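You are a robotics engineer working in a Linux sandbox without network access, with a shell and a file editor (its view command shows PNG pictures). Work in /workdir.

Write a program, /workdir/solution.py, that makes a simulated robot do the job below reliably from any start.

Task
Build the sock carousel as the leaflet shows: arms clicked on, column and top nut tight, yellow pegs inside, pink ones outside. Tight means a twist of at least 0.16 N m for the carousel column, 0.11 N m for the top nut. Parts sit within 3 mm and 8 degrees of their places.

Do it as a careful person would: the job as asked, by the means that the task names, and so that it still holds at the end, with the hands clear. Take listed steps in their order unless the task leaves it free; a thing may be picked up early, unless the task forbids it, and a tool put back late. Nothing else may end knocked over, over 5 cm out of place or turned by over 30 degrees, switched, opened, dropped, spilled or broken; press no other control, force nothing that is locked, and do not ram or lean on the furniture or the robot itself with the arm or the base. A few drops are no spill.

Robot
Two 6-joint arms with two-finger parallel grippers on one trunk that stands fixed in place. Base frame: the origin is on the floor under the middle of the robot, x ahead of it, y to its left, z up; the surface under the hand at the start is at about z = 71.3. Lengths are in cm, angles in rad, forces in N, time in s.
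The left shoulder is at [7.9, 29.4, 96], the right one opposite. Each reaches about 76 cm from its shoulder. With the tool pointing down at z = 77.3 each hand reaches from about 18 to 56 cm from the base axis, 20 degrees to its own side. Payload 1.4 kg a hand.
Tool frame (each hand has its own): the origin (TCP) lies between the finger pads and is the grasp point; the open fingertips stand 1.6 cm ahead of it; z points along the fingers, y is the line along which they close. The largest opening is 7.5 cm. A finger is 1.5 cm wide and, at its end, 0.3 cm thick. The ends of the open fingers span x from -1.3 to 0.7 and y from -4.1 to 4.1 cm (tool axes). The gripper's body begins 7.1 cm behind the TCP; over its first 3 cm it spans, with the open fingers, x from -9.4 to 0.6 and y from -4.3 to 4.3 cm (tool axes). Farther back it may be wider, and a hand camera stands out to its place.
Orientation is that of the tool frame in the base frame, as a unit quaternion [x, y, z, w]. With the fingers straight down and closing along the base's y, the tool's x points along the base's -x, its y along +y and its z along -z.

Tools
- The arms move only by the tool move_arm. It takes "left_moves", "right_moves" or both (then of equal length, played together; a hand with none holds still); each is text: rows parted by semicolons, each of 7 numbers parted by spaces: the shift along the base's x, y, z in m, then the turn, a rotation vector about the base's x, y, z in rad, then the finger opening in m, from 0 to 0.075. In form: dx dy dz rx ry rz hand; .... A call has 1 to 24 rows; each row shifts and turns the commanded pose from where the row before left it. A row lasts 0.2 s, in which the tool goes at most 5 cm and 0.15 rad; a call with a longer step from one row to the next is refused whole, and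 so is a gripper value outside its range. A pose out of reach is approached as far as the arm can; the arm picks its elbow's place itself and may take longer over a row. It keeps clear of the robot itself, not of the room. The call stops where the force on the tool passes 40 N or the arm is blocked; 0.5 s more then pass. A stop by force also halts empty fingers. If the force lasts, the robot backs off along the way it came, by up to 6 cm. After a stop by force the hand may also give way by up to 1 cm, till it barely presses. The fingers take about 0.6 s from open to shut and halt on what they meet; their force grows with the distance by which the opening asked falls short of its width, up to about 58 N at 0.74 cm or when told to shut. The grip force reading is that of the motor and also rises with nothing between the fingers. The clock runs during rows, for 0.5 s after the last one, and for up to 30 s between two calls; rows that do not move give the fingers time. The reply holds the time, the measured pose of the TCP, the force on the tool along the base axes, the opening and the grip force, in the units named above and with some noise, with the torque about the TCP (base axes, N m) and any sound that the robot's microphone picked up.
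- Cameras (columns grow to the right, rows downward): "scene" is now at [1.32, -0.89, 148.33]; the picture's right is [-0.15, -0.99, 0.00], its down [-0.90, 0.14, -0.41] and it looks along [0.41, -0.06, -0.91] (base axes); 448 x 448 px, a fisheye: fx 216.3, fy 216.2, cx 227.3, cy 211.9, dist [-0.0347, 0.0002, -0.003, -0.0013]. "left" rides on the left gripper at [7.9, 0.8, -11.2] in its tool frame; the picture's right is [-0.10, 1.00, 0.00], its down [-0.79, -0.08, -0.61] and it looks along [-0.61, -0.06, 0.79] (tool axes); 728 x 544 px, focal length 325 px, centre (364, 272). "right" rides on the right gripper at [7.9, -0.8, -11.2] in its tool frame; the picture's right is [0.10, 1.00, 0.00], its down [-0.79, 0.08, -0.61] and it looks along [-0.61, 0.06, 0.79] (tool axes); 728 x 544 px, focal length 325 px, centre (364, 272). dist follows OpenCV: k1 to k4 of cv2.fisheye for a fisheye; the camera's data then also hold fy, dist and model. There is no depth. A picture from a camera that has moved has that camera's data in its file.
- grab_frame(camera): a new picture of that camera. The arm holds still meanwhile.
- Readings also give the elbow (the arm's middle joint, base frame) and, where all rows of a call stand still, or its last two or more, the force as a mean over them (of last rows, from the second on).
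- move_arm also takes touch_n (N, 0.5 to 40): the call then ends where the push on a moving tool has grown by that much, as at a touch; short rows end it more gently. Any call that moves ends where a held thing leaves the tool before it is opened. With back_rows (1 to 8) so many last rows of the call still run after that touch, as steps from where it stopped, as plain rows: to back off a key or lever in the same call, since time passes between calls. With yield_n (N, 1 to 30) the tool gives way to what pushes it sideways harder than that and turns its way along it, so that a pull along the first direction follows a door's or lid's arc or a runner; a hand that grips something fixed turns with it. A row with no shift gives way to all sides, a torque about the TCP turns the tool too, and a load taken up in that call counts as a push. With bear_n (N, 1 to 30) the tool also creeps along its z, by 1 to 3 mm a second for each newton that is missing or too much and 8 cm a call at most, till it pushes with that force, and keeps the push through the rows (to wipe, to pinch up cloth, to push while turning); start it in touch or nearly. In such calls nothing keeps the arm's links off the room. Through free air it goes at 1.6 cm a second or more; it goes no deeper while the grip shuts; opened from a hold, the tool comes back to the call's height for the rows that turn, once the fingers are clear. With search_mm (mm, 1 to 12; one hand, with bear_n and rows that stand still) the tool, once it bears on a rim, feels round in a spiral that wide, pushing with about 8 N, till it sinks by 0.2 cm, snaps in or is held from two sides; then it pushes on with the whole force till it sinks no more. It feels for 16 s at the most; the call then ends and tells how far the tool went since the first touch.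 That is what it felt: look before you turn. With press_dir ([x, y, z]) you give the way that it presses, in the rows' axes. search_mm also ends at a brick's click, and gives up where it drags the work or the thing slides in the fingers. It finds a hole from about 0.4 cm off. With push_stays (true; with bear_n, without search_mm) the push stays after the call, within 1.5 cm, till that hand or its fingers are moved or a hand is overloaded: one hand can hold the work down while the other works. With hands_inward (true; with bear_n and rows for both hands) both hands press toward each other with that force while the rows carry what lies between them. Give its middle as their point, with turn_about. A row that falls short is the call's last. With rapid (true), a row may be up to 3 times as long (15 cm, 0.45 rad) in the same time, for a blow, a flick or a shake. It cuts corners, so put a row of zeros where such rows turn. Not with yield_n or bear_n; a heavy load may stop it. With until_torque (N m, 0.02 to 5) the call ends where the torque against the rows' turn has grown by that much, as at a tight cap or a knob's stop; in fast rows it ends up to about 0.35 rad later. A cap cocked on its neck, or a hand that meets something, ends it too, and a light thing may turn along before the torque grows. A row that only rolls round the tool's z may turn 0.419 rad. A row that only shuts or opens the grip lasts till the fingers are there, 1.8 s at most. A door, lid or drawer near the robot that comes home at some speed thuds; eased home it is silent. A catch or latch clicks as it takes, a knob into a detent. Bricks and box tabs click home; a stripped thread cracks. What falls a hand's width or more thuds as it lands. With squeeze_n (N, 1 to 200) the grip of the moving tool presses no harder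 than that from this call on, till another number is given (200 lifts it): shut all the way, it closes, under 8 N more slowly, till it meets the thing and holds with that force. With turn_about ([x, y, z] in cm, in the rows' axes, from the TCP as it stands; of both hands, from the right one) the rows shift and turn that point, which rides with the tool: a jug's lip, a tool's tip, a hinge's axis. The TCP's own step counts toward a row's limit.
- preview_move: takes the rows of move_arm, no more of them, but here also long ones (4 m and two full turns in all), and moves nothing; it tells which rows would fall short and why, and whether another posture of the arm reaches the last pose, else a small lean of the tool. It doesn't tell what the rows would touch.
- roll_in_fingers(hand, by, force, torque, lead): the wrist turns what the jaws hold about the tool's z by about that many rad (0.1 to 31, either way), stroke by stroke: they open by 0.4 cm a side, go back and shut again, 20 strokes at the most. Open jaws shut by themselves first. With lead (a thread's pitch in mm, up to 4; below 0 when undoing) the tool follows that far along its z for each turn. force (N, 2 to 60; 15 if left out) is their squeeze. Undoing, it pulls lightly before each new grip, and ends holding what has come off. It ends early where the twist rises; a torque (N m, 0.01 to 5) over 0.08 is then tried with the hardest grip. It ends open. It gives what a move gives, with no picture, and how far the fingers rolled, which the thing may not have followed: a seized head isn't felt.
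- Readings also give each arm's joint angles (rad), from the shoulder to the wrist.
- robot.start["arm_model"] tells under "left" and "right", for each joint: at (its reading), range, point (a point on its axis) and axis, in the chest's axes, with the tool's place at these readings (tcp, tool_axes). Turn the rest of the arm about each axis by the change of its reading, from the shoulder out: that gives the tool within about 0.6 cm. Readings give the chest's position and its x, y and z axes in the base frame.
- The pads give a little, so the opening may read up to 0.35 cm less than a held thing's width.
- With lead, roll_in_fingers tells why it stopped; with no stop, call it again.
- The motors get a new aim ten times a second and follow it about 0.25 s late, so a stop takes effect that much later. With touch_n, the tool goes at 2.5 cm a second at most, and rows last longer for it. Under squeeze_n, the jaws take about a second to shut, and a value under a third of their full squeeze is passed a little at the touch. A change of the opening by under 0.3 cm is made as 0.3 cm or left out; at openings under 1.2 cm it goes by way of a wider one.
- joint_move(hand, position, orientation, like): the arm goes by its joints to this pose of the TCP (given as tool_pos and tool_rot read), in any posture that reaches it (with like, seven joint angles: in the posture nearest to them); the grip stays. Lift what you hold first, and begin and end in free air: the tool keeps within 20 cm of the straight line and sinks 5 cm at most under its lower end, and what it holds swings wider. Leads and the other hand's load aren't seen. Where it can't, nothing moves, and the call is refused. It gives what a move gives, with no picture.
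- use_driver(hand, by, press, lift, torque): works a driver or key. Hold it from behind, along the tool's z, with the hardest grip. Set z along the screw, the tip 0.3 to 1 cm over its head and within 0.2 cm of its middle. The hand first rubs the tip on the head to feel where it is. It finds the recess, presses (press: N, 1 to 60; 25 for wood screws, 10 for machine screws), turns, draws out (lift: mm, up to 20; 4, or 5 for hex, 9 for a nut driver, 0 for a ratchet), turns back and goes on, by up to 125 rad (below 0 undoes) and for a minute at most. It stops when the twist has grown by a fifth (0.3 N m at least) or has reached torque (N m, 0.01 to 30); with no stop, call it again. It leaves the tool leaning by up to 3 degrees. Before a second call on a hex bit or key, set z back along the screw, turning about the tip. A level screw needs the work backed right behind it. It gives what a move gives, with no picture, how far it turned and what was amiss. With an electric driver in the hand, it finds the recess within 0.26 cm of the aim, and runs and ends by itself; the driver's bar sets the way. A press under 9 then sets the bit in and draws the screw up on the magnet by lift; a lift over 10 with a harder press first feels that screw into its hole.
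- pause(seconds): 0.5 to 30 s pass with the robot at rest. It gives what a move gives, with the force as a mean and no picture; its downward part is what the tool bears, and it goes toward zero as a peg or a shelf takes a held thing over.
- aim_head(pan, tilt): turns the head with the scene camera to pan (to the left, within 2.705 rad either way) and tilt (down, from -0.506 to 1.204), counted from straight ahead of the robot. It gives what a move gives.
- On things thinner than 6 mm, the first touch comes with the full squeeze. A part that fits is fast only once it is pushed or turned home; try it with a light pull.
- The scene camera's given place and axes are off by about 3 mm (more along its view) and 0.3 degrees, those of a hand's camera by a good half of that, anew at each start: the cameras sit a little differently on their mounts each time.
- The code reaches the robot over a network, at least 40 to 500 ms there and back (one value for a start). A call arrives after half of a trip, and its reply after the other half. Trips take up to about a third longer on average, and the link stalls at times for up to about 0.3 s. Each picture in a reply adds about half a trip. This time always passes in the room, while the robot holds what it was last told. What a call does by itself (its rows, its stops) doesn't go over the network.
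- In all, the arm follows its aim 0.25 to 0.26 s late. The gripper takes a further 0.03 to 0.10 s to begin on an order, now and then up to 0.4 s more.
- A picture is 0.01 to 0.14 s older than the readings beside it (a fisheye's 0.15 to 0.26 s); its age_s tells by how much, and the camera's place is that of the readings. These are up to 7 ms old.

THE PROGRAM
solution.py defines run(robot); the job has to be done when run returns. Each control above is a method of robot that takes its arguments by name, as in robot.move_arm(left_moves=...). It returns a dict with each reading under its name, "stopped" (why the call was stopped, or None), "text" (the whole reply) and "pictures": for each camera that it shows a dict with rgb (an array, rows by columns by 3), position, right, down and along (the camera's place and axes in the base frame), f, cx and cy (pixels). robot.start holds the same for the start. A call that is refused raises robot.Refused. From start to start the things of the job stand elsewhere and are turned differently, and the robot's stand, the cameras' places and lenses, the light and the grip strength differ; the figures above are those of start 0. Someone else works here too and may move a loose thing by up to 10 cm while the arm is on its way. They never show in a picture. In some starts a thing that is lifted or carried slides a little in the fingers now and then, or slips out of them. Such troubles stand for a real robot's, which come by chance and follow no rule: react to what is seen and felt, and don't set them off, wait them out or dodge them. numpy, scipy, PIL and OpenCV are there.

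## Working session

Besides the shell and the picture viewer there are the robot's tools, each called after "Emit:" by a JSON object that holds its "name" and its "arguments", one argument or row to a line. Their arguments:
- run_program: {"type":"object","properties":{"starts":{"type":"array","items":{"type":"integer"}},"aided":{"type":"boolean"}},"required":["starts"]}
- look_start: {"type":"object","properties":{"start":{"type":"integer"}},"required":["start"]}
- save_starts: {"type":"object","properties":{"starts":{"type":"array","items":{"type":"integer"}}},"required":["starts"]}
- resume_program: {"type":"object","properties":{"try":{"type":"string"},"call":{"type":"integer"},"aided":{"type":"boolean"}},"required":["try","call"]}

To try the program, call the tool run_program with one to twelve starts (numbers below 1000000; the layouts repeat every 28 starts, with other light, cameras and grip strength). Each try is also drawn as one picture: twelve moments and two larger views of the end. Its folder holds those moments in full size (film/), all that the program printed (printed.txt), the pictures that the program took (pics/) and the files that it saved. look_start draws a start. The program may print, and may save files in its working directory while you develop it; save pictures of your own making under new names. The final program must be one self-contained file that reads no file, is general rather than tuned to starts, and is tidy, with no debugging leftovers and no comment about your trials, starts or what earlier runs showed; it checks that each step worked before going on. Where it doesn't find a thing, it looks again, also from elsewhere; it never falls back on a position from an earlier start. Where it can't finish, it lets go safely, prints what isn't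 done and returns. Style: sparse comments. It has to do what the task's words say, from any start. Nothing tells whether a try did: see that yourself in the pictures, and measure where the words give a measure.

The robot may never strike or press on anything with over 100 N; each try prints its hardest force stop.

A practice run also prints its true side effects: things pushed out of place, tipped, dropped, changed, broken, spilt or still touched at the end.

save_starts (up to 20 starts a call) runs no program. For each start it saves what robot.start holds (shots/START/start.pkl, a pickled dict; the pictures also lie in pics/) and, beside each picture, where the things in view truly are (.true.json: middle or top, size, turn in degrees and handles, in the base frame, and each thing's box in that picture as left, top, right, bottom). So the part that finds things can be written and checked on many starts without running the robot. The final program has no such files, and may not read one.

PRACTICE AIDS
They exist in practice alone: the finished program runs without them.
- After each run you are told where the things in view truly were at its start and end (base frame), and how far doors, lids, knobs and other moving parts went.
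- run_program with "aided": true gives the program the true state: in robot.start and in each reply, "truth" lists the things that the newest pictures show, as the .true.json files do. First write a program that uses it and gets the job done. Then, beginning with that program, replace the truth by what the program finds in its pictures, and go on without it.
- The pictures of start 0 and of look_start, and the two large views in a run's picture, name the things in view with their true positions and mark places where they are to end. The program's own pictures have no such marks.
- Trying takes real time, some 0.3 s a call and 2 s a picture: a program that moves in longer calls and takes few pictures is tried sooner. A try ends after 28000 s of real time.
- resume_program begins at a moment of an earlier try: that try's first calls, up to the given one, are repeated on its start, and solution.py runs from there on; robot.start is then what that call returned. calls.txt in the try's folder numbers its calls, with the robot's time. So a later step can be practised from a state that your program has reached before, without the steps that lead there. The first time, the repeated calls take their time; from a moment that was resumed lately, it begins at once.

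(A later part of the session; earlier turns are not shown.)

Emit:
{"name": "resume_program", "arguments": {
  "try": "081_start103",
  "call": 399,
  "aided": true
}}

```text
start 103: the program ran to its end; ended at 738 s after 85 calls; force stops 0; side effects: none; picture: runs/082_start103/film.png
truly, at the start (base frame, cm): weighted carousel foot middle [37.2, 22.4, 75.8], turned -28.0 degrees; carousel hub middle [59.9, 6.8, 75.1], turned -40.0 degrees; carousel arm middle [40.7, -6.7, 74.5], turned -58.0 degrees; carousel arm middle [43.4, 0.7, 74.5], turned -47.0 degrees; carousel arm middle [51.8, 16.2, 74.5], turned -46.0 degrees; carousel arm middle [46.7, 4.9, 74.5], turned 140.0 degrees; yellow sock peg middle [65.7, 3.1, 76.6], turned -159.0 degrees; yellow sock peg middle [64.8, -18.7, 76.6], turned -14.0 degrees; yellow sock peg middle [67.5, -4.8, 76.6], turned -127.0 degrees; yellow sock peg middle [45.3, -17.2, 76.6], turned -170.0 degrees; pink sock peg middle [62.4, -15.1, 76.6], turned -146.0 degrees; pink sock peg middle [45.6, 12.2, 76.6], turned 6.0 degrees; pink sock peg middle [54.7, -19.0, 76.6], turned 97.0 degrees; pink sock peg middle [49.3, -4.4, 76.6], turned 142.0 degrees; carousel column middle [33.1, 3.1, 75.6], turned -113.0 degrees; top nut middle [73.6, -2.3, 75.0], turned -66.0 degrees
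truly, at the end (base frame, cm): weighted carousel foot middle [37.2, 22.4, 75.8], turned -28.0 degrees; carousel hub middle [37.2, 22.4, 85.8], turned -23.0 degrees; carousel arm middle [42.7, 20.0, 86.4], turned -24.0 degrees; carousel arm middle [34.9, 16.9, 86.4], turned -112.0 degrees; carousel arm middle [39.7, 27.9, 86.4], turned 65.0 degrees; carousel arm middle [31.7, 24.8, 86.4], turned 156.0 degrees; yellow sock peg middle [65.7, 3.1, 76.6], turned -159.0 degrees; yellow sock peg middle [45.3, -17.2, 76.6], turned -170.0 degrees; pink sock peg middle [58.6, -25.8, 76.7], turned 1.0 degrees; pink sock peg middle [54.7, -19.0, 76.6], turned 97.0 degrees; carousel column middle [37.2, 22.4, 82.1], turned -168.0 degrees; top nut middle [37.2, 22.4, 88.6], turned -23.0 degrees; crank grip middle [24.0, 37.5, 75.7], turned 135.0 degrees; brake disc middle [17.7, 43.1, 74.5], turned -45.0 degrees; winch bridge middle [4.6, 49.9, 74.4], turned -45.0 degrees; carousel leaflet middle [62.6, 27.6, 87.3], turned -44.0 degrees
```

Emit:
{"name": "resume_program", "arguments": {
  "try": "081_start104",
  "call": 322,
  "aided": true
}}

```text
start 104: the program ran to its end; ended at 574 s after 42 calls; force stops 0; side effects: none; picture: runs/083_start104/film.png
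truly, at the start (base frame, cm): weighted carousel foot middle [32.2, 23.9, 75.8], turned -66.0 degrees; carousel hub middle [55.3, 11.5, 75.1], turned 93.0 degrees; carousel arm middle [32.7, 1.6, 74.5], turned 179.0 degrees; carousel arm middle [72.1, -1.7, 74.5], turned -66.0 degrees; carousel arm middle [42.5, 7.1, 74.5], turned -44.0 degrees; carousel arm middle [41.2, 3.7, 74.5], turned -42.0 degrees; yellow sock peg middle [61.6, 4.9, 76.6], turned -96.0 degrees; yellow sock peg middle [65.9, 7.3, 76.6], turned -172.0 degrees; yellow sock peg middle [39.4, -9.3, 76.6], turned -77.0 degrees; yellow sock peg middle [48.2, 17.3, 76.6], turned 10.0 degrees; pink sock peg middle [63.2, 10.0, 76.6], turned -118.0 degrees; pink sock peg middle [46.6, 21.7, 76.6], turned -35.0 degrees; pink sock peg middle [29.5, 7.9, 76.6], turned -123.0 degrees; pink sock peg middle [40.2, -3.8, 76.6], turned 139.0 degrees; carousel column middle [43.8, 12.7, 75.6], turned -54.0 degrees; top nut middle [58.4, -17.2, 75.0], turned -22.0 degrees
truly, at the end (base frame, cm): weighted carousel foot middle [32.2, 23.8, 75.8], turned -66.0 degrees; carousel hub middle [32.2, 23.9, 85.8], turned 103.0 degrees; carousel arm middle [26.4, 22.5, 86.4], turned -167.0 degrees; carousel arm middle [61.3, -8.7, 74.5], turned -67.0 degrees; carousel arm middle [33.5, 18.0, 86.4], turned -77.0 degrees; carousel arm middle [38.0, 25.2, 86.4], turned 13.0 degrees; yellow sock peg middle [45.5, 7.8, 76.6], turned -150.0 degrees; yellow sock peg middle [65.9, 7.3, 76.6], turned -172.0 degrees; yellow sock peg middle [39.4, -9.3, 76.6], turned -77.0 degrees; yellow sock peg middle [48.2, 17.3, 76.6], turned 10.0 degrees; pink sock peg middle [63.2, 10.0, 76.6], turned -118.0 degrees; pink sock peg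 middle [40.2, -3.8, 76.6], turned 139.0 degrees; carousel column middle [32.2, 23.8, 82.1], turned -163.0 degrees; top nut middle [58.4, -17.2, 75.0], turned -22.0 degrees; peg block middle [50.9, -5.0, 75.2], turned -45.0 degrees; brake disc middle [14.1, 46.7, 74.5], turned -45.0 degrees
```

```bash
cd /workdir; grep -v "met \|land" runs/082_start103/trace.txt | cut -c1-200 | head -50; echo; grep -v "met \|land" runs/083_start104/trace.txt | cut -c1-200 | head -30
```

```text
[399] clearings 35.44 34.08
[399] move nut 64.95 right [0.99] [0.49] [0.] None [73.48 -2.49 74.99]
[401] confirm nut 0.77 86.00 1.00 1.00 [ 0.31  0.47  0.04  0.   -0.    0.01] [-0.21  0.09  0.22]
[405] drag from [-0.17  0.22  0.07  0.   -0.    0.  ] [-8.4 -3.9  4.6] [([73.9, -2.1, 75.0], -66.0, 0, 74.0)]
[406] drag to [-1.48 -1.11 -0.12  0.01 -0.01 -0.  ] [7.5 2.5 0.6] [-1.81 -0.86  0.  ]
[408] dragged [([72.8, -2.5, 75.0], -66.0, 0, 74.0)]
== state 408 t=641 cpu=6 [('arm', 3)]
[408] move nut 10.93 right [1.13] [0.64] [0.] None [73.06 -2.87 74.96]
[410] confirm nut 0.80 85.59 1.00 1.00 [-0.06  0.29  0.02 -0.    0.    0.01] [-0.02  0.    0.02]
[412] drag from [-0.17  0.04 -0.06  0.    0.01 -0.  ] [-9.3 -2.5  4.9] [([73.0, -2.5, 75.0], -66.0, 0, 74.0)]
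[413] drag to [-3.58 -1.73 -0.33 -0.   -0.01 -0.  ] [ 6.1  2.1 -0.9] [-3.68 -1.58  0.  ]
[415] dragged [([69.9, -3.3, 75.0], -66.0, 0, 74.0)]
== state 415 t=653 cpu=7 [('arm', 3)]
[415] move nut 3.89 right [0.8] [0.32] [2.85] 0 [69.75 -3.92 75.  ]
[418] confirm nut 0.80 76.69 0.99 0.95 [-0.06  0.4  -0.24 -0.    0.    0.02] [ 0.06  0.03 -0.03]
[418] opening 1.90
[421] confirm nut 0.71 75.81 0.73 0.84 [ 0.46  0.25  0.2  -0.   -0.   -0.03] [-0.64 -0.28  0.2 ]
[422] pick miss [ 0.45 -0.08 -0.43 -0.    0.01 -0.01]
[427]    slip 0.42 0.92 0.49 0.77 [-0.43  0.05  0.16 -0.01  0.05  0.  ]
[427]    held 0.92 65.19 [0.56 0.05 2.63]
[427]    miss [-2.11 -5.1  -2.1  -0.26 -1.88  0.  ]
[432]    held 0.94 65.19 [0.55 0.05 2.61]
[432]    miss [ 2.68 -0.12  0.44  0.26  0.17  0.  ]
[436]    held 0.94 65.19 [0.54 0.04 2.63]
[436]    miss [-0.51 -0.   -0.11  0.13  0.56 -0.  ]
[437] dip 0.14 [-1.3 -2.8  1.9] [([37.3, 22.7, 89.1], -23.0, 1, 88.0)]
[438] sunk 0.04 [-0.02 -0.04  0.02] [ 0.15  0.32 -0.04]
[440]    held 0.92 65.19 [0.55 0.04 2.62]
[440]    miss [-0.86 -0.11 -0.01  0.24  0.35  0.  ]
[443]    held 0.90 65.19 [0.55 0.04 2.61]
[443]    miss [-0.55 -0.37  0.21  0.26  0.43 -0.  ]
[444] dip 0.08 [-3.2 -4.4  1.5] [([37.3, 22.7, 89.1], -23.0, 1, 88.0)]
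[445] sunk 0.09 [ 0.02  0.04 -0.01] [ 0.14  0.33 -0.09]
[447]    held 0.86 65.19 [0.55 0.04 2.63]
[447]    miss [ 2.09  0.38 -0.42  0.22  0.15 -0.  ]
[452]    held 0.87 65.19 [0.55 0.04 2.62]
[452]    miss [ 0.82  0.1   0.79  0.12  0.08 -0.  ]
[455]    held 0.87 65.19 [0.55 0.04 2.61]
[455]    miss [ 1.26 -0.21  0.43  0.02  0.1   0.  ]
[459]    held 0.86 65.19 [0.55 0.05 2.61]
[459]    miss [-0.28 -0.57  0.38 -0.07  0.27 -0.  ]
[460] dip 0.03 [-2.7 -4.5  2.4] [([37.3, 22.8, 89.1], -24.0, 0, 88.1)]
[461] sunk 0.02 [ 0.04  0.08 -0.03] [ 0.14  0.41 -0.02]
[463]    held 0.89 65.19 [0.56 0.05 2.6 ]
[463]    miss [-4.69 -1.06 -0.43 -0.    0.26  0.  ]
[467]    held 0.89 65.19 [0.54 0.05 2.62]
[467]    miss [ 0.15  0.19 -0.38  0.05  0.04 -0.  ]
[468] dip 0.18 [-3.7 -5.8  2.7] [([37.2, 22.5, 89.0], -24.0, 1, 87.9)]
[469] sunk 0.12 [-0.04 -0.08  0.03] [ 0.07  0.11 -0.12]
[471]    held 0.83 65.19 [0.55 0.05 2.62]

[322] clearings 31.78 41.79
[322] move yellow peg 7.78 left [0.7] [1.06] [1.98] None [62.32  4.9  76.65]
[324] confirm yellow peg 0.91 56.21 0.86 1.00 [-0.26 -0.12  0.12  0.    0.   -0.19] [ 0.01 -0.   -0.01]
[324] opening 1.90
[328] confirm yellow peg 0.90 64.77 0.84 1.00 [ 0.04  0.1  -0.13  0.   -0.    0.07] [ 0.23 -0.04 -0.13]
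[329] pick miss [ 0.08  0.09 -0.03  0.    0.    0.  ]
[334]    held 0.77 61.54 [3.15 0.05 5.08]
[339] set down [([45.5, 7.8, 76.7], -150.0, 1, 74.0)]
== state 343 t=524 cpu=5 [('arm', 3)]
[343] clearings 31.11 33.37
[343] move arm 63.91 right [0.99] [0.49] [0.] None [72.83 -1.78 74.5 ]
[348] confirm arm 0.99 125.00 0.93 0.92 [ 0.25 -0.28 -0.07  0.    0.   -0.  ] [-0.02  0.01  0.02]
[352] drag from [ 0.18 -0.23  0.02 -0.   -0.01 -0.  ] [-6.5 -2.1  5.6] [([72.3, -1.6, 74.8], -66.0, 20, 74.0)]
[353] drag to [-6.44 -2.67 -0.23 -0.   -0.01  0.  ] [ 6.5  2.4 -1. ] [-6.41 -2.8   0.  ]
[355] dragged [([66.2, -4.6, 74.5], -68.0, 0, 74.0)]
== state 355 t=553 cpu=8 [('arm', 3)]
[355] clearings 25.16 27.88
[355] move arm 51.88 right [0.8] [0.32] [0.] None [66.99 -4.78 74.5 ]
[358] confirm arm 0.99 158.00 0.84 1.00 [-0.13  0.41 -0.09 -0.    0.    0.  ] [ 0.  0. -0.]
[361] drag from [-0.23 -0.15 -0.27 -0.01  0.01 -0.  ] [-1.2  0.4  3.5] [([66.3, -4.6, 74.5], -68.0, 1, 74.0)]
[362] drag to [-5.01 -4.52 -0.24  0.01 -0.01  0.01] [6.2 4.  0. ] [-5.01 -4.88  0.  ]
[364] dragged [([61.3, -8.7, 74.5], -67.0, 0, 74.0)]
== state 364 t=574 cpu=11 [('arm', 3)]
```

```bash
cd /workdir && awk -F'[][]' '$2>=373 && $2<=745' runs/081_start100/trace.txt | grep -v "   land\|opening" | cut -c1-190 | head -150
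```

```text
   [373] met 0.90/90 0.95/310 dz -0.04 spun [-0.06  0.04  0.  ] [ -0.    0.1 -36.5] [(-127.0, 0)] 
[373] inspect arm 2 0.00 met 0.98 140.00 colour 0.93 1.00
[373] unseen 0
[373] move arm 3.49 right [0.7] [0.24] [1.8] 1 [29.58 -6.17 74.49]
[378] confirm arm 0.99 108.00 0.76 1.00 [ 0.09  0.12 -0.06 -0.   -0.    0.  ] [-0.01  0.01 -0.01]
[381] confirm arm 0.99 124.00 0.79 1.00 [ 0.16 -0.05  0.03  0.    0.    0.  ] [ 0.05 -0.07  0.03]
[382] pick miss [ 0.12 -0.03 -0.06  0.   -0.   -0.01]
[387]    slip 0.63 0.72 0.71 0.84 [ 1.43  0.    0.52 -0.    0.32  0.01]
[387]    held 0.72 84.00 [-0.81  0.    4.59]
   [387] met 0.88/80 0.97/435 dz -0.13 spun [ 0.06  0.13 -0.13] [  0.1  -0.1 -36.3] [(-127.0, 0)] SKEW seen 0.1 true 0 ERR arm lean 40 along -0.19 prior -0.19 lat 1.58
[387]    miss [ 15.96 -10.03  -5.54  -0.08  -7.74   8.  ]
[390]    slip 0.54 0.45 0.27 0.54 [-1.34 -0.03 -0.71  0.01 -0.11 -0.01]
[390]    held 0.45 84.00 [-2.14 -0.03  3.88]
   [390] met 0.75/65 0.75/504 dz -0.03 spun [-0.06 -0.06 -0.18] [  0.1  -0.  -36.5] [(-127.0, 0)] SKEW seen -0.1 true 0 ERR arm lean 40 along -0.18 prior -0.18 lat 0.19
[390]    miss [-1.44 -0.56 -4.72  0.18  2.72  0.46]
[392]    slip 0.52 0.50 0.53 0.66 [ 0.8  -0.01  0.55  0.    0.02 -0.  ]
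[392]    held 0.50 83.00 [-1.35 -0.03  4.44]
   [392] met 0.92/100 0.88/478 dz -0.21 spun [-0.02  0.02  0.02] [ -0.2  -0.  -36.9] [(-127.0, 0)] SKEW seen 0.2 true 1 ERR arm lean 40 along -0.07 prior -0.07 lat 1.04
[392]    miss [ 5.54 -3.74  1.02 -0.07 -0.67  2.92]
[397]    slip 0.60 0.60 0.70 0.70 [ 0.02 -0.   -0.01 -0.    0.    0.  ]
[397]    held 0.60 83.00 [-1.32 -0.03  4.43]
   [397] met 0.79/85 0.90/499 dz -0.06 spun [-0.01  0.03 -0.09] [  0.2   0.  -37. ] [(-127.0, 0)] SKEW seen 0.7 true 1 ERR arm lean 40 along -0.15 prior -0.14 lat 1.00
[397]    miss [-1.1   1.51 -0.36  0.22  0.03 -1.48]
[402]    slip 0.57 0.94 0.69 0.79 [1.65 0.07 1.1  0.   0.19 0.01]
[402]    held 0.94 48.00 [0.33 0.04 5.53]
   [402] met 0.79/85 0.88/478 dz -0.05 spun [-0.01  0.04 -0.09] [  0.2   0.1 -36.8] [(-127.0, 0)] SKEW seen -0.4 true 1 ERR arm lean 40 along 0.40 prior 0.40 lat 2.96
[403] dip 0.82 [-2.5 -2.8  0.7] [([37.9, 24.2, 88.8], 54.0, 13, 87.2)]
   [404] met 0.82/83 0.88/478 dz -0.15 spun [ 0.    0.05 -0.09] [  0.1   0.1 -36.6] [(-127.0, 0)] SKEW seen -0.5 true 1 ERR arm lean 40 along 0.42 prior 0.42 lat 2.97
[404] sunk 0.74 [-0.03 -0.04  0.02] [-0.07  0.01 -0.74]
[404] square [ 0.    0.    0.    8.54 -7.22  1.61] [-2.5 -2.8  0.7]
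   [407] met 0.77/88 0.88/250 dz -0.08 spun [-0.05 -0.03 -0.09] [  0.1  -0.  -36.8] [(-127.0, 0)] SKEW seen 2.6 true 4 ERR arm lean 40 along 0.55 prior 0.55 lat 2.98
[407] square [ 0.    0.    0.   -2.19  1.08  3.65] [-0.4  0.8  2.3]
   [410] met 0.69/86 0.92/225 dz -0.06 spun [-0.05 -0.03 -0.08] [  0.2   0.1 -38.2] [(-127.0, 0)] SKEW seen 4.2 true 4 ERR arm lean 40 along 0.55 prior 0.55 lat 2.97
[410] square [ 0.    0.    0.   -1.84  1.53  2.01] [-0.3  0.4  0.7]
   [413] met 0.66/87 0.89/226 dz -0.06 spun [-0.03 -0.01 -0.08] [  0.1   0.  -37.2] [(-127.0, 0)] SKEW seen 3.7 true 5 ERR arm lean 40 along 0.49 prior 0.49 lat 2.98
[413] square [ 0.    0.    0.   -1.31  2.38 -2.49] [-0.7  0.5  1.3]
   [416] met 0.68/86 0.87/251 dz -0.06 spun [-0.04 -0.01 -0.1 ] [  0.    0.  -36.9] [(-127.0, 0)] SKEW seen 1.5 true 3 ERR arm lean 40 along 0.56 prior 0.56 lat 2.97
[416] square [ 0.    0.    0.   -2.4   1.01 -1.43] [0.  0.  1.9]
[417] push 6 [-1.  -2.   8.4] 
[418] push 12 [-0.4  0.5  9.5] 
[419] push 17 [ 0.1  0.7 14.5] 
[420] push 22 [ 1.3  1.1 20.1] 
[422] TROUBLE the arm does not click 
[429]    slip 0.51 0.78 0.65 0.70 [ 0.2   0.01 -0.35  0.    0.01  0.01]
[429]    held 0.78 49.00 [0.53 0.05 5.18]
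[443] set down [([42.5, 5.0, 78.6], 89.0, 24, 76.1)]
[447] move arm 4.92 left [0.] [0.9] [1.8] 3 [43.15  4.67 74.5 ]
[453] confirm arm 0.99 114.00 1.00 0.79 [-0.08  1.02 -0.01  0.    0.   -0.01] [-0.   -0.01 -0.05]
[455] confirm arm 0.99 168.00 1.00 1.00 [-0.03  0.   -0.04 -0.    0.    0.  ] [-0.   -0.01 -0.04]
[456] pick miss [-0.   -0.01 -0.26 -0.    0.    0.  ]
[462]    held 0.97 164.00 [ 2.93 -0.05  2.01]
   [462] met 0.90/60 0.94/235 dz -0.05 spun [-0.01  0.01  0.01] [  0.2  -0.2 -54.8] [(-145.0, 0)] SKEW seen 18.5 true 18 ERR arm lean 0 along -0.08 prior -0.15 lat 0.06
[462]    miss [  3.49 -17.89  -3.51   0.16   0.76   7.1 ]
[464]    held 0.96 164.00 [ 2.93 -0.05  2.01]
   [464] met 0.88/62 0.94/241 dz -0.02 spun [ 0.04  0.03 -0.08] [  0.1  -0.1 -55.1] [(-145.0, 0)] SKEW seen 0.2 true 0 ERR arm lean 0 along -0.08 prior -0.16 lat 0.01
[464]    miss [ 1.2   3.86 -2.31  0.07 -0.22 -3.17]
[468]    held 0.99 163.00 [ 2.93 -0.05  2.01]
   [468] met 0.87/75 0.93/236 dz 0.02 spun [ 0.02 -0.   -0.09] [  0.3  -0.1 -55. ] [(-145.0, 0)] SKEW seen -0.3 true 0 ERR arm lean 0 along -0.09 prior -0.17 lat 0.08
[468]    miss [-0.79  0.71  0.31 -0.01 -0.   -0.46]
[469] dip 0.67 [-0.2  0.4  2.3] [([29.0, 15.9, 86.6], -145.0, 1, 86.0)]
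   [470] met 0.88/75 0.91/223 dz -0.02 spun [ 0.06  0.04 -0.03] [  0.4   0.6 -55.2] [(-145.0, 1)] SKEW seen -0.0 true 0 ERR arm lean 0 along -0.10 prior -0.17 lat 0.06
[470] sunk 0.69 [-0.02 -0.02  0.04] [-0.08 -0.   -0.69]
[470] square [ 0.    0.    0.   -0.04 -1.33 -0.79] [-0.2  0.4  2.3]
[471] push 6 [ 0.7 -0.6 10.6] 
[472] push 12 [ 2.1  0.7 17.1] snap
   [474] met 0.83/77 0.93/219 dz -0.01 spun [ 0.01  0.02 -0.02] [  2.1  -0.5 -55.4] [(-146.0, 2)] SKEW seen 0.2 true 1 ERR arm lean 0 along -0.10 prior -0.17 lat 0.09
[474] skew [-0.49  0.   -0.3   0.3 ]
[474] seated [ 1.3 -0.8  1.8] []
   [478] met 0.78/78 0.95/417 dz -0.01 spun [-0.01  0.04 -0.08] [ -0.1  -0.3 -55.5] [(-146.0, 0)] 
[478] inspect arm 3 0.03 met 0.99 144.00 colour 0.94 1.00
[478] unseen 0
[478] move arm 4.76 right [0.7] [0.24] [1.8] 1 [60.69  0.9  74.5 ]
[483] confirm arm 0.88 98.00 0.70 0.95 [ 1.69  1.02 -0.1  -0.   -0.   -0.02] [ 0.21  0.11 -0.09]
[483] TROUBLE the arm is not where it was 
[484] move arm 4.39 right [0.7] [0.24] [1.8] 1 [62.16  1.82 74.5 ]
[486] confirm arm 0.62 92.00 0.83 1.00 [ 3.56  1.6  -0.17 -0.    0.   -0.  ] [ 0.06  0.03 -0.03]
[486] TROUBLE the arm is not where it was 
[487] move arm 5.02 left [0.91] [0.41] [1.8] 1 [65.66  3.39 74.5 ]
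[493] confirm arm 0.67 100.00 0.80 1.00 [ 0.12  0.34 -0.1   0.   -0.    0.  ] [ 0.37  0.16 -0.1 ]
[497] confirm arm 0.69 130.00 0.79 1.00 [-0.4  -0.44  0.04 -0.01 -0.01 -3.14] [-0.2  -0.08  0.04]
[497] TROUBLE the arm is not where it was 
[500] move arm 8.38 right [0.8] [0.32] [1.8] None [65.58  3.37 74.5 ]
[506] confirm arm 0.21 94.00 0.13 0.31 [ 2.3   1.41 -0.03 -0.01 -0.01 -2.89] [ 0.05  0.03 -0.02]
[506] TROUBLE the arm is not where it was 
[509] move arm 7.09 left [0.8] [0.32] [1.8] 1 [62.24  2.07 74.5 ]
[515] confirm arm 0.88 102.00 0.53 1.00 [ 0.1   0.14 -0.04  0.    0.    0.  ] [ 0.  0. -0.]
[519] confirm arm 0.84 126.00 0.44 1.00 [-0.17 -0.02 -0.06  0.    0.    0.  ] [ 0.19  0.08 -0.06]
[523] pick miss [-0.78  0.35 -1.27  0.02  0.04 -0.01]
[523] TROUBLE the fingers do not get round the arm 
[526] spin 1.05
   [528] met 0.90/70 0.95/158 dz 0.00 spun [-0.02  0.02 -0.02] [  0.3   0.2 -55.2] [(-146.0, 0)] 
   [533] met 0.83/60 0.97/177 dz -0.01 spun [-0.06 -0.02 -0.04] [0.2 0.4 0.6] [(-89.0, 0)] 
[533] move arm 5.28 right [0.7] [0.24] [1.8] 1 [62.23  2.07 74.5 ]
[538] confirm arm 0.89 102.00 0.57 1.00 [ 0.02 -0.1  -0.06 -0.    0.   -0.  ] [ 0.12  0.05 -0.06]
[541] confirm arm 0.88 122.00 0.48 1.00 [ 0.49 -0.49 -0.11 -0.   -0.   -0.01] [ 0.28  0.13 -0.11]
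[545] pick miss [-0.79 -0.48 -1.17 -0.02  0.04 -0.  ]
[545] TROUBLE the fingers do not get round the arm 
[548] move arm 7.33 right [0.8] [0.32] [1.8] 1 [62.4   2.1  74.49]
[550] confirm arm 0.87 100.00 0.63 0.96 [ 0.57  0.68 -0.09 -0.    0.   -0.  ] [ 0.03  0.01 -0.01]
[554] confirm arm 0.89 120.00 0.49 0.85 [-0.43 -0.63 -0.   -0.    0.   -0.  ] [ 0.02  0.01 -0.  ]
[558] pick miss [-0.58 -0.39 -1.06 -0.02  0.03 -0.  ]
[558] TROUBLE the fingers do not get round the arm 
[561] move arm 12.09 right [0.7] [0.24] [1.8] 1 [62.6   2.21 74.49]
[563] confirm arm 0.91 102.00 0.67 1.00 [ 0.05  0.17 -0.13 -0.   -0.   -0.  ] [ 0.27  0.13 -0.13]
[567] confirm arm 0.89 122.00 0.54 0.96 [ 0.39 -0.37 -0.03  0.    0.   -0.01] [ 0.08  0.04 -0.03]
[571] pick miss [-0.92 -0.61 -1.5  -0.03  0.05 -0.  ]
[571] TROUBLE the fingers do not get round the arm 
[574] spin -2.62
   [579] met 0.87/66 0.95/338 dz -0.01 spun [-0.07 -0.    0.  ] [0.3 0.3 0.7] [(-89.0, 0)] 
   [585] met 0.86/72 0.97/337 dz 0.05 spun [-0.03 -0.02  0.05] [   1.2   -0.5 -145. ] [(125.0, 0)] 
[585] spin -0.52
   [587] met 0.92/71 0.97/224 dz 0.03 spun [-0.09  0.01 -0.03] [  -0.2   -0.  -145.4] [(125.0, 0)] 
   [593] met 0.85/75 0.92/232 dz 0.00 spun [-0.08  0.07 -0.03] [  -0.5    0.6 -172. ] [(98.0, 0)] 
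[593] move arm 11.92 left [0.8] [0.32] [0.] None [62.62  2.22 74.49]
[595] confirm arm 0.99 148.00 0.93 1.00 [ 0.88  0.65 -0.05  0.   -0.   -0.  ] [ 0.1   0.   -0.05]
[598] drag from [-0.14  0.06 -0.08  0.    0.    0.  ] [-0.6 -0.9  4.3] [([63.2, 2.7, 74.5], 24.0, 0, 74.0)]
[599] drag to [-5.86  0.09 -0.57  0.01 -0.    0.01] [ 5.5 -1.9  0.9] [-6.   -0.18  0.  ]
[601] dragged [([57.0, 2.9, 74.5], 15.0, 0, 74.0)]
[601] move arm 5.00 left [0.52] [0.14] [1.8] 1 [56.9   2.26 74.49]
[603] confirm arm 0.99 102.00 0.96 1.00 [ 0.62  0.71 -0.01  0.    0.   -0.16] [-0.01 -0.01  0.01]
[607] confirm arm 0.99 124.00 1.00 1.00 [ 0.11  0.18  0.11  0.   -0.    0.01] [-0.22 -0.05  0.11]
[608] pick miss [ 0.23 -0.08 -0.07 -0.   -0.01  0.  ]
[613]    held 0.98 85.00 [-2.82  0.01  3.99]
   [613] met 0.88/64 0.94/617 dz 0.05 spun [-0.04 -0.1  -0.01] [  -0.1    0.  -172. ] [(98.0, 0)] SKEW seen 0.6 true 1 ERR arm lean 30 along -0.18 prior -0.21 lat 0.08
[613]    miss [ 6.95  6.94 -2.47  0.38 -0.41 -5.76]
[618]    held 0.96 85.00 [-2.82  0.01  3.99]
   [618] met 0.80/98 0.93/653 dz 0.00 spun [-0.05  0.01 -0.03] [  -0.1   -0.6 -172.2] [(98.0, 0)] SKEW seen -1.9 true -2 ERR arm lean 30 along -0.18 prior -0.20 lat 0.03
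[618]    miss [ 2.15  0.14 -0.05 -0.25 -0.02  0.61]
[623]    held 0.98 85.00 [-2.82  0.01  4.  ]
   [623] met 0.86/94 0.93/656 dz 0.00 spun [-0.05  0.01 -0.03] [  -0.1   -0.6 -172.1] [(98.0, 0)] SKEW seen -2.7 true -3 ERR arm lean 30 along -0.17 prior -0.21 lat 0.08
[623]    miss [-0.39  0.11 -0.14 -0.34  0.14  0.96]
[624] dip 0.71 [-3.6  0.8  1.8] [([34.5, 13.3, 86.5], -85.0, 1, 86.0)]
   [625] met 0.83/104 0.97/703 dz 0.03 spun [-0.05 -0.03 -0.  ] [  -1.7    0.5 -175.3] [(95.0, 1)] SKEW seen 0.4 true 0 ERR arm lean 30 along -0.16 prior -0.20 lat 0.06
[625] sunk 0.71 [-0.    0.04  0.03] [-0.01  0.09 -0.71]
[625] square [ 0.    0.    0.    0.22 -0.21 -0.51] [-3.6  0.8  1.8]
[626] push 6 [ 0.1  0.6 12. ] 
[627] push 12 [ 0.   0.5 17.4] snap
   [629] met 0.88/89 0.97/720 dz 0.02 spun [-0.03 -0.04 -0.  ] [  -1.     1.4 -175.2] [(95.0, 1)] SKEW seen 0.4 true 0 ERR arm lean 30 along -0.14 prior -0.18 lat 0.04
[629] skew [-0.49  0.84 -0.3   0.3 ]
[629] seated [-0.7  1.3  2.7] [([34.5, 13.3, 86.4], -85.0, 1, 85.8)]
   [633] met 0.72/53 0.92/545 dz -0.01 spun [-0.06 -0.01  0.02] [  -0.6   -0.1 -175.5] [(95.0, 0)] 
[633] inspect arm 1 0.01 met 0.99 120.00 colour 0.96 0.96
[633] unseen 0
[633] clearings 31.40 33.65
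[633] move nut 63.61 right [0.91] [0.41] [0.] None [74.42 -7.75 75.01]
[638] confirm nut 0.65 84.47 0.97 1.00 [-0.48  0.5   0.06 -0.    0.    0.21] [ 0.02 -0.02 -0.02]
[640] drag from [ 0.06 -0.03 -0.01  0.   -0.    0.  ] [-8.2 -2.7  4.6] [([74.3, -8.0, 75.0], -28.0, 0, 74.0)]
[641] drag to [-0.67 -6.25 -1.72 -0.01  0.03  0.  ] [ 8.6  2.7 -2.7] [-0.03 -6.    0.  ]
[643] dragged [([74.3, -8.3, 75.0], -27.0, 0, 74.0)]
[643] TROUBLE the nut does not follow the fingertips 
```

```bash
cd /workdir && cat dev/ovs.py | head -20; cat dev/film.py | head -30; ls runs/081_start100/ov_0[45]* | tr '\n' ' ' | sed 's/runs.081_start100.//g'
```

```text
import sys,glob,cv2,numpy as np
d=sorted(glob.glob('/workdir/runs/%03d_start%s'%(int(sys.argv[1].partition('.')[0]),sys.argv[1].partition('.')[2] or '*')))[0]
F=sorted(glob.glob(d+'/ov_*.jpg')); N=[int(f[-8:-4]) for f in F]; print(N)
want=eval(sys.argv[2]); nc=int(sys.argv[3]); sc=float(sys.argv[4])
ims=[cv2.imread(f) for k,(f,n) in enumerate(zip(F,N)) if n in want or k-len(F) in want]
ims=[cv2.resize(i,(int(800*sc),int(740*sc)),interpolation=cv2.INTER_AREA) for i in ims]
while len(ims)%nc: ims.append(0*ims[0])
cv2.imwrite('/workdir/dev/a.png',np.vstack([np.hstack(ims[i:i+nc]) for i in range(0,len(ims),nc)]))
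"""python3 dev/film.py RUN 'call numbers' ncols scale box"""
import pickle,sys,cv2,numpy as np,glob
def runlog(run):
    n,_,st=str(run).partition('.')
    d=sorted(glob.glob(f'/workdir/runs/{int(n):03d}_start{st or "*"}'))[0]
    return d,pickle.loads(b''.join(open(f,'rb').read() for f in sorted(glob.glob(d+'/log.pkl*'))))
def shots(L):
    for e in L['log']:
        for c,p in (e.get('r',{}).get('pictures') or {}).items(): yield e['n'],c,p,e
def dec(p): return dict(p,rgb=cv2.imdecode(p['rgb'],1))
if __name__=='__main__':
    d,L=runlog(sys.argv[1]); P=list(shots(L)); print([n for n,*_ in P])
    want=eval(sys.argv[2]); nc=int(sys.argv[3]); sc=float(sys.argv[4]); x0,y0,x1,y1=eval(sys.argv[5]) if len(sys.argv)>5 else (0,0,728,420)
    ims=[]
    for k,(n,c,p,e) in enumerate(P):
        if n in want or k-len(P) in want:
            im=dec(p)['rgb'][...,::-1]
            if im.shape[1]!=728: im=cv2.copyMakeBorder(im,0,96,0,280,0)
            im=cv2.resize(im[y0:y1,x0:x1],None,fx=sc,fy=sc,interpolation=cv2.INTER_CUBIC if sc>1 else cv2.INTER_AREA)
            cv2.putText(im,'%d %s'%(n,c[0]),(5,20),0,0.6,(0,255,255),2); ims.append(im)
    while len(ims)%nc: ims.append(np.zeros_like(ims[0]))
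    cv2.imwrite('/workdir/dev/a.png',np.vstack([np.hstack(ims[i:i+nc]) for i in range(0,len(ims),nc)]))
ov_0402.jpg ov_0404.jpg ov_0407.jpg ov_0410.jpg ov_0413.jpg ov_0416.jpg ov_0462.jpg ov_0464.jpg ov_0468.jpg ov_0470.jpg ov_0474.jpg ov_0478.jpg ov_0528.jpg ov_0533.jpg ov_0579.jpg ov_0585.jpg ov_0587.jpg ov_0593.jpg 
```

```bash
cd /workdir && python3 dev/film.py 81.100 "[483,486,493,497,519,538,541,554,595,669,674,681]" 3 0.7 >/dev/null; awk -F'[][]' '$2>=651 && $2<=745' runs/081_start100/trace.txt | grep -v "   land\|opening" | cut -c1-190 | head -60
```

```text
[651] search nut 1 1
[651] clearings 32.25 34.29
[651] move nut 64.28 right [0.99] [0.49] [0.] None [74.51 -7.89 75.  ]
[653] confirm nut 0.66 73.47 1.00 0.90 [-0.53  1.33  0.04 -0.    0.    0.05] [ 0.01  0.04 -0.04]
[655] drag from [ 0.05  0.04  0.25  0.   -0.    0.  ] [-1.  -0.8  2.2] [([74.4, -8.3, 75.0], -27.0, 0, 74.0)]
[656] drag to [-2.62  0.97 -0.01 -0.   -0.01 -0.01] [ 9.6  2.4 -2.1] [-2.78  1.12  0.  ]
[658] dragged [([71.1, -7.1, 75.0], -25.0, 0, 74.0)]
[658] move nut 6.74 right [0.91] [0.41] [0.] None [71.15 -6.54 75.02]
[661] confirm nut 0.72 84.05 0.98 1.00 [-0.21 -0.05  0.12 -0.    0.   -0.13] [-0.19  0.06  0.12]
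[664] drag from [-0.21  0.03 -0.25 -0.    0.01 -0.  ] [-6.8 -2.9  2.4] [([71.2, -7.1, 75.0], -25.0, 0, 74.0)]
[665] drag to [-1.6  -2.99 -1.49 -0.01  0.04 -0.  ] [ 8.8  2.7 -3. ] [-0.99 -2.83  0.  ]
[667] dragged [([71.0, -8.3, 75.0], -21.0, 0, 74.0)]
[667] move nut 6.50 right [0.91] [0.41] [2.85] 0 [71.16 -7.9  74.99]
[669] confirm nut 0.88 84.90 0.91 1.00 [ 0.4  -0.48 -0.23 -0.    0.   -0.05] [ 0.7   0.4  -0.23]
[672] confirm nut 0.66 86.08 0.80 1.00 [-0.47  0.75  0.21 -0.    0.    0.05] [-0.97 -0.69  0.21]
[672] TROUBLE the nut is not where it was 
[675] move nut 6.42 right [0.91] [1.11] [2.75] None [70.96 -7.69 75.01]
[677] confirm nut 0.86 81.62 0.93 1.00 [ 0.76 -0.62 -0.19 -0.    0.   -0.06] [-0.35 -0.23  0.11]
[679] confirm nut 0.61 85.04 0.86 1.00 [-0.53  0.8   0.07  0.    0.   -0.06] [-0.26 -0.21  0.07]
[679] TROUBLE the nut is not where it was 
[682] move nut 6.19 right [0.91] [0.41] [2.85] 0 [70.98 -7.64 75.01]
[684] confirm nut 0.86 81.89 0.88 1.00 [ 0.46 -0.26 -0.13 -0.   -0.   -0.07] [ 0.43  0.27 -0.13]
[686] confirm nut 0.72 86.11 0.77 1.00 [-0.66  0.5   0.18  0.   -0.   -0.05] [-0.82 -0.59  0.18]
[686] TROUBLE the nut is not where it was 
[689] move nut 8.65 right [0.91] [1.11] [2.75] None [70.93 -7.59 75.  ]
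[691] confirm nut 0.89 82.77 0.93 1.00 [ 0.54 -0.6  -0.09 -0.    0.    0.01] [ 0.27  0.22 -0.09]
[693] confirm nut 0.84 84.05 0.82 1.00 [-0.81  0.86  0.16 -0.    0.    0.08] [-0.55 -0.55  0.16]
[693] TROUBLE the nut is not where it was 
[696] move nut 7.13 right [0.91] [0.41] [0.] None [71.21 -6.78 75.  ]
[698] confirm nut 0.84 84.05 0.98 1.00 [-0.52 -0.63  0.17 -0.    0.   -0.08] [ 0. -0. -0.]
[700] drag from [-0.37 -0.06 -0.6  -0.01  0.02  0.  ] [-8.5 -2.3  3.1] [([71.0, -8.4, 75.0], -21.0, 0, 74.0)]
[701] drag to [-1.87 -2.94 -1.76 -0.02  0.04  0.  ] [ 8.4  3.3 -2.8] [-0.93 -2.85  0.  ]
[703] dragged [([71.0, -8.7, 75.0], -17.0, 0, 74.0)]
[703] move nut 6.35 right [0.91] [1.11] [2.75] None [71.37 -8.54 74.99]
[705] confirm nut 0.88 82.88 0.92 1.00 [ 0.25 -0.19 -0.19  0.   -0.   -0.04] [ 0.57  0.36 -0.19]
[708] confirm nut 0.55 84.04 0.82 1.00 [-0.4   0.69  0.03  0.    0.   -0.1 ] [-0.14 -0.1   0.03]
[708] TROUBLE the nut is not where it was 
[711] move nut 6.72 right [0.91] [1.11] [2.75] None [70.99 -8.19 75.  ]
[713] confirm nut 0.87 82.59 0.93 1.00 [ 0.62 -0.47 -0.1   0.    0.   -0.  ] [ 0.31  0.23 -0.1 ]
[715] confirm nut 0.84 83.06 0.83 0.99 [-0.81  0.66  0.12 -0.   -0.    0.  ] [-0.43 -0.4   0.12]
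[715] TROUBLE the nut is not where it was 
[718] move nut 6.68 right [0.91] [1.11] [2.75] None [70.84 -8.03 75.  ]
[720] confirm nut 0.86 82.70 0.93 1.00 [ 0.59 -0.5  -0.17  0.    0.    0.03] [ 0.51  0.38 -0.17]
[722] confirm nut 0.83 82.05 0.81 0.99 [-0.65  0.71  0.2   0.    0.   -0.05] [-0.76 -0.7   0.2 ]
[722] TROUBLE the nut is not where it was 
[725] move nut 6.33 right [0.91] [1.11] [2.75] None [70.85 -7.86 75.  ]
[727] confirm nut 0.88 81.60 0.90 1.00 [ 0.61 -0.51 -0.16  0.    0.    0.12] [ 0.53  0.36 -0.16]
[729] confirm nut 0.81 84.05 0.81 1.00 [-0.57  0.4   0.16  0.    0.   -0.02] [-0.63 -0.51  0.16]
[730] pick miss [-0.1   0.21  0.02 -0.   -0.    0.  ]
[735]    held 0.82 61.18 [0.57 0.06 2.29]
[741] set down [([27.5, 4.3, 75.0], 29.0, 0, 74.0)]
[745] move nut 1.03 left [0.17] [0.02] [2.85] 0 [28.2   4.32 75.01]
```

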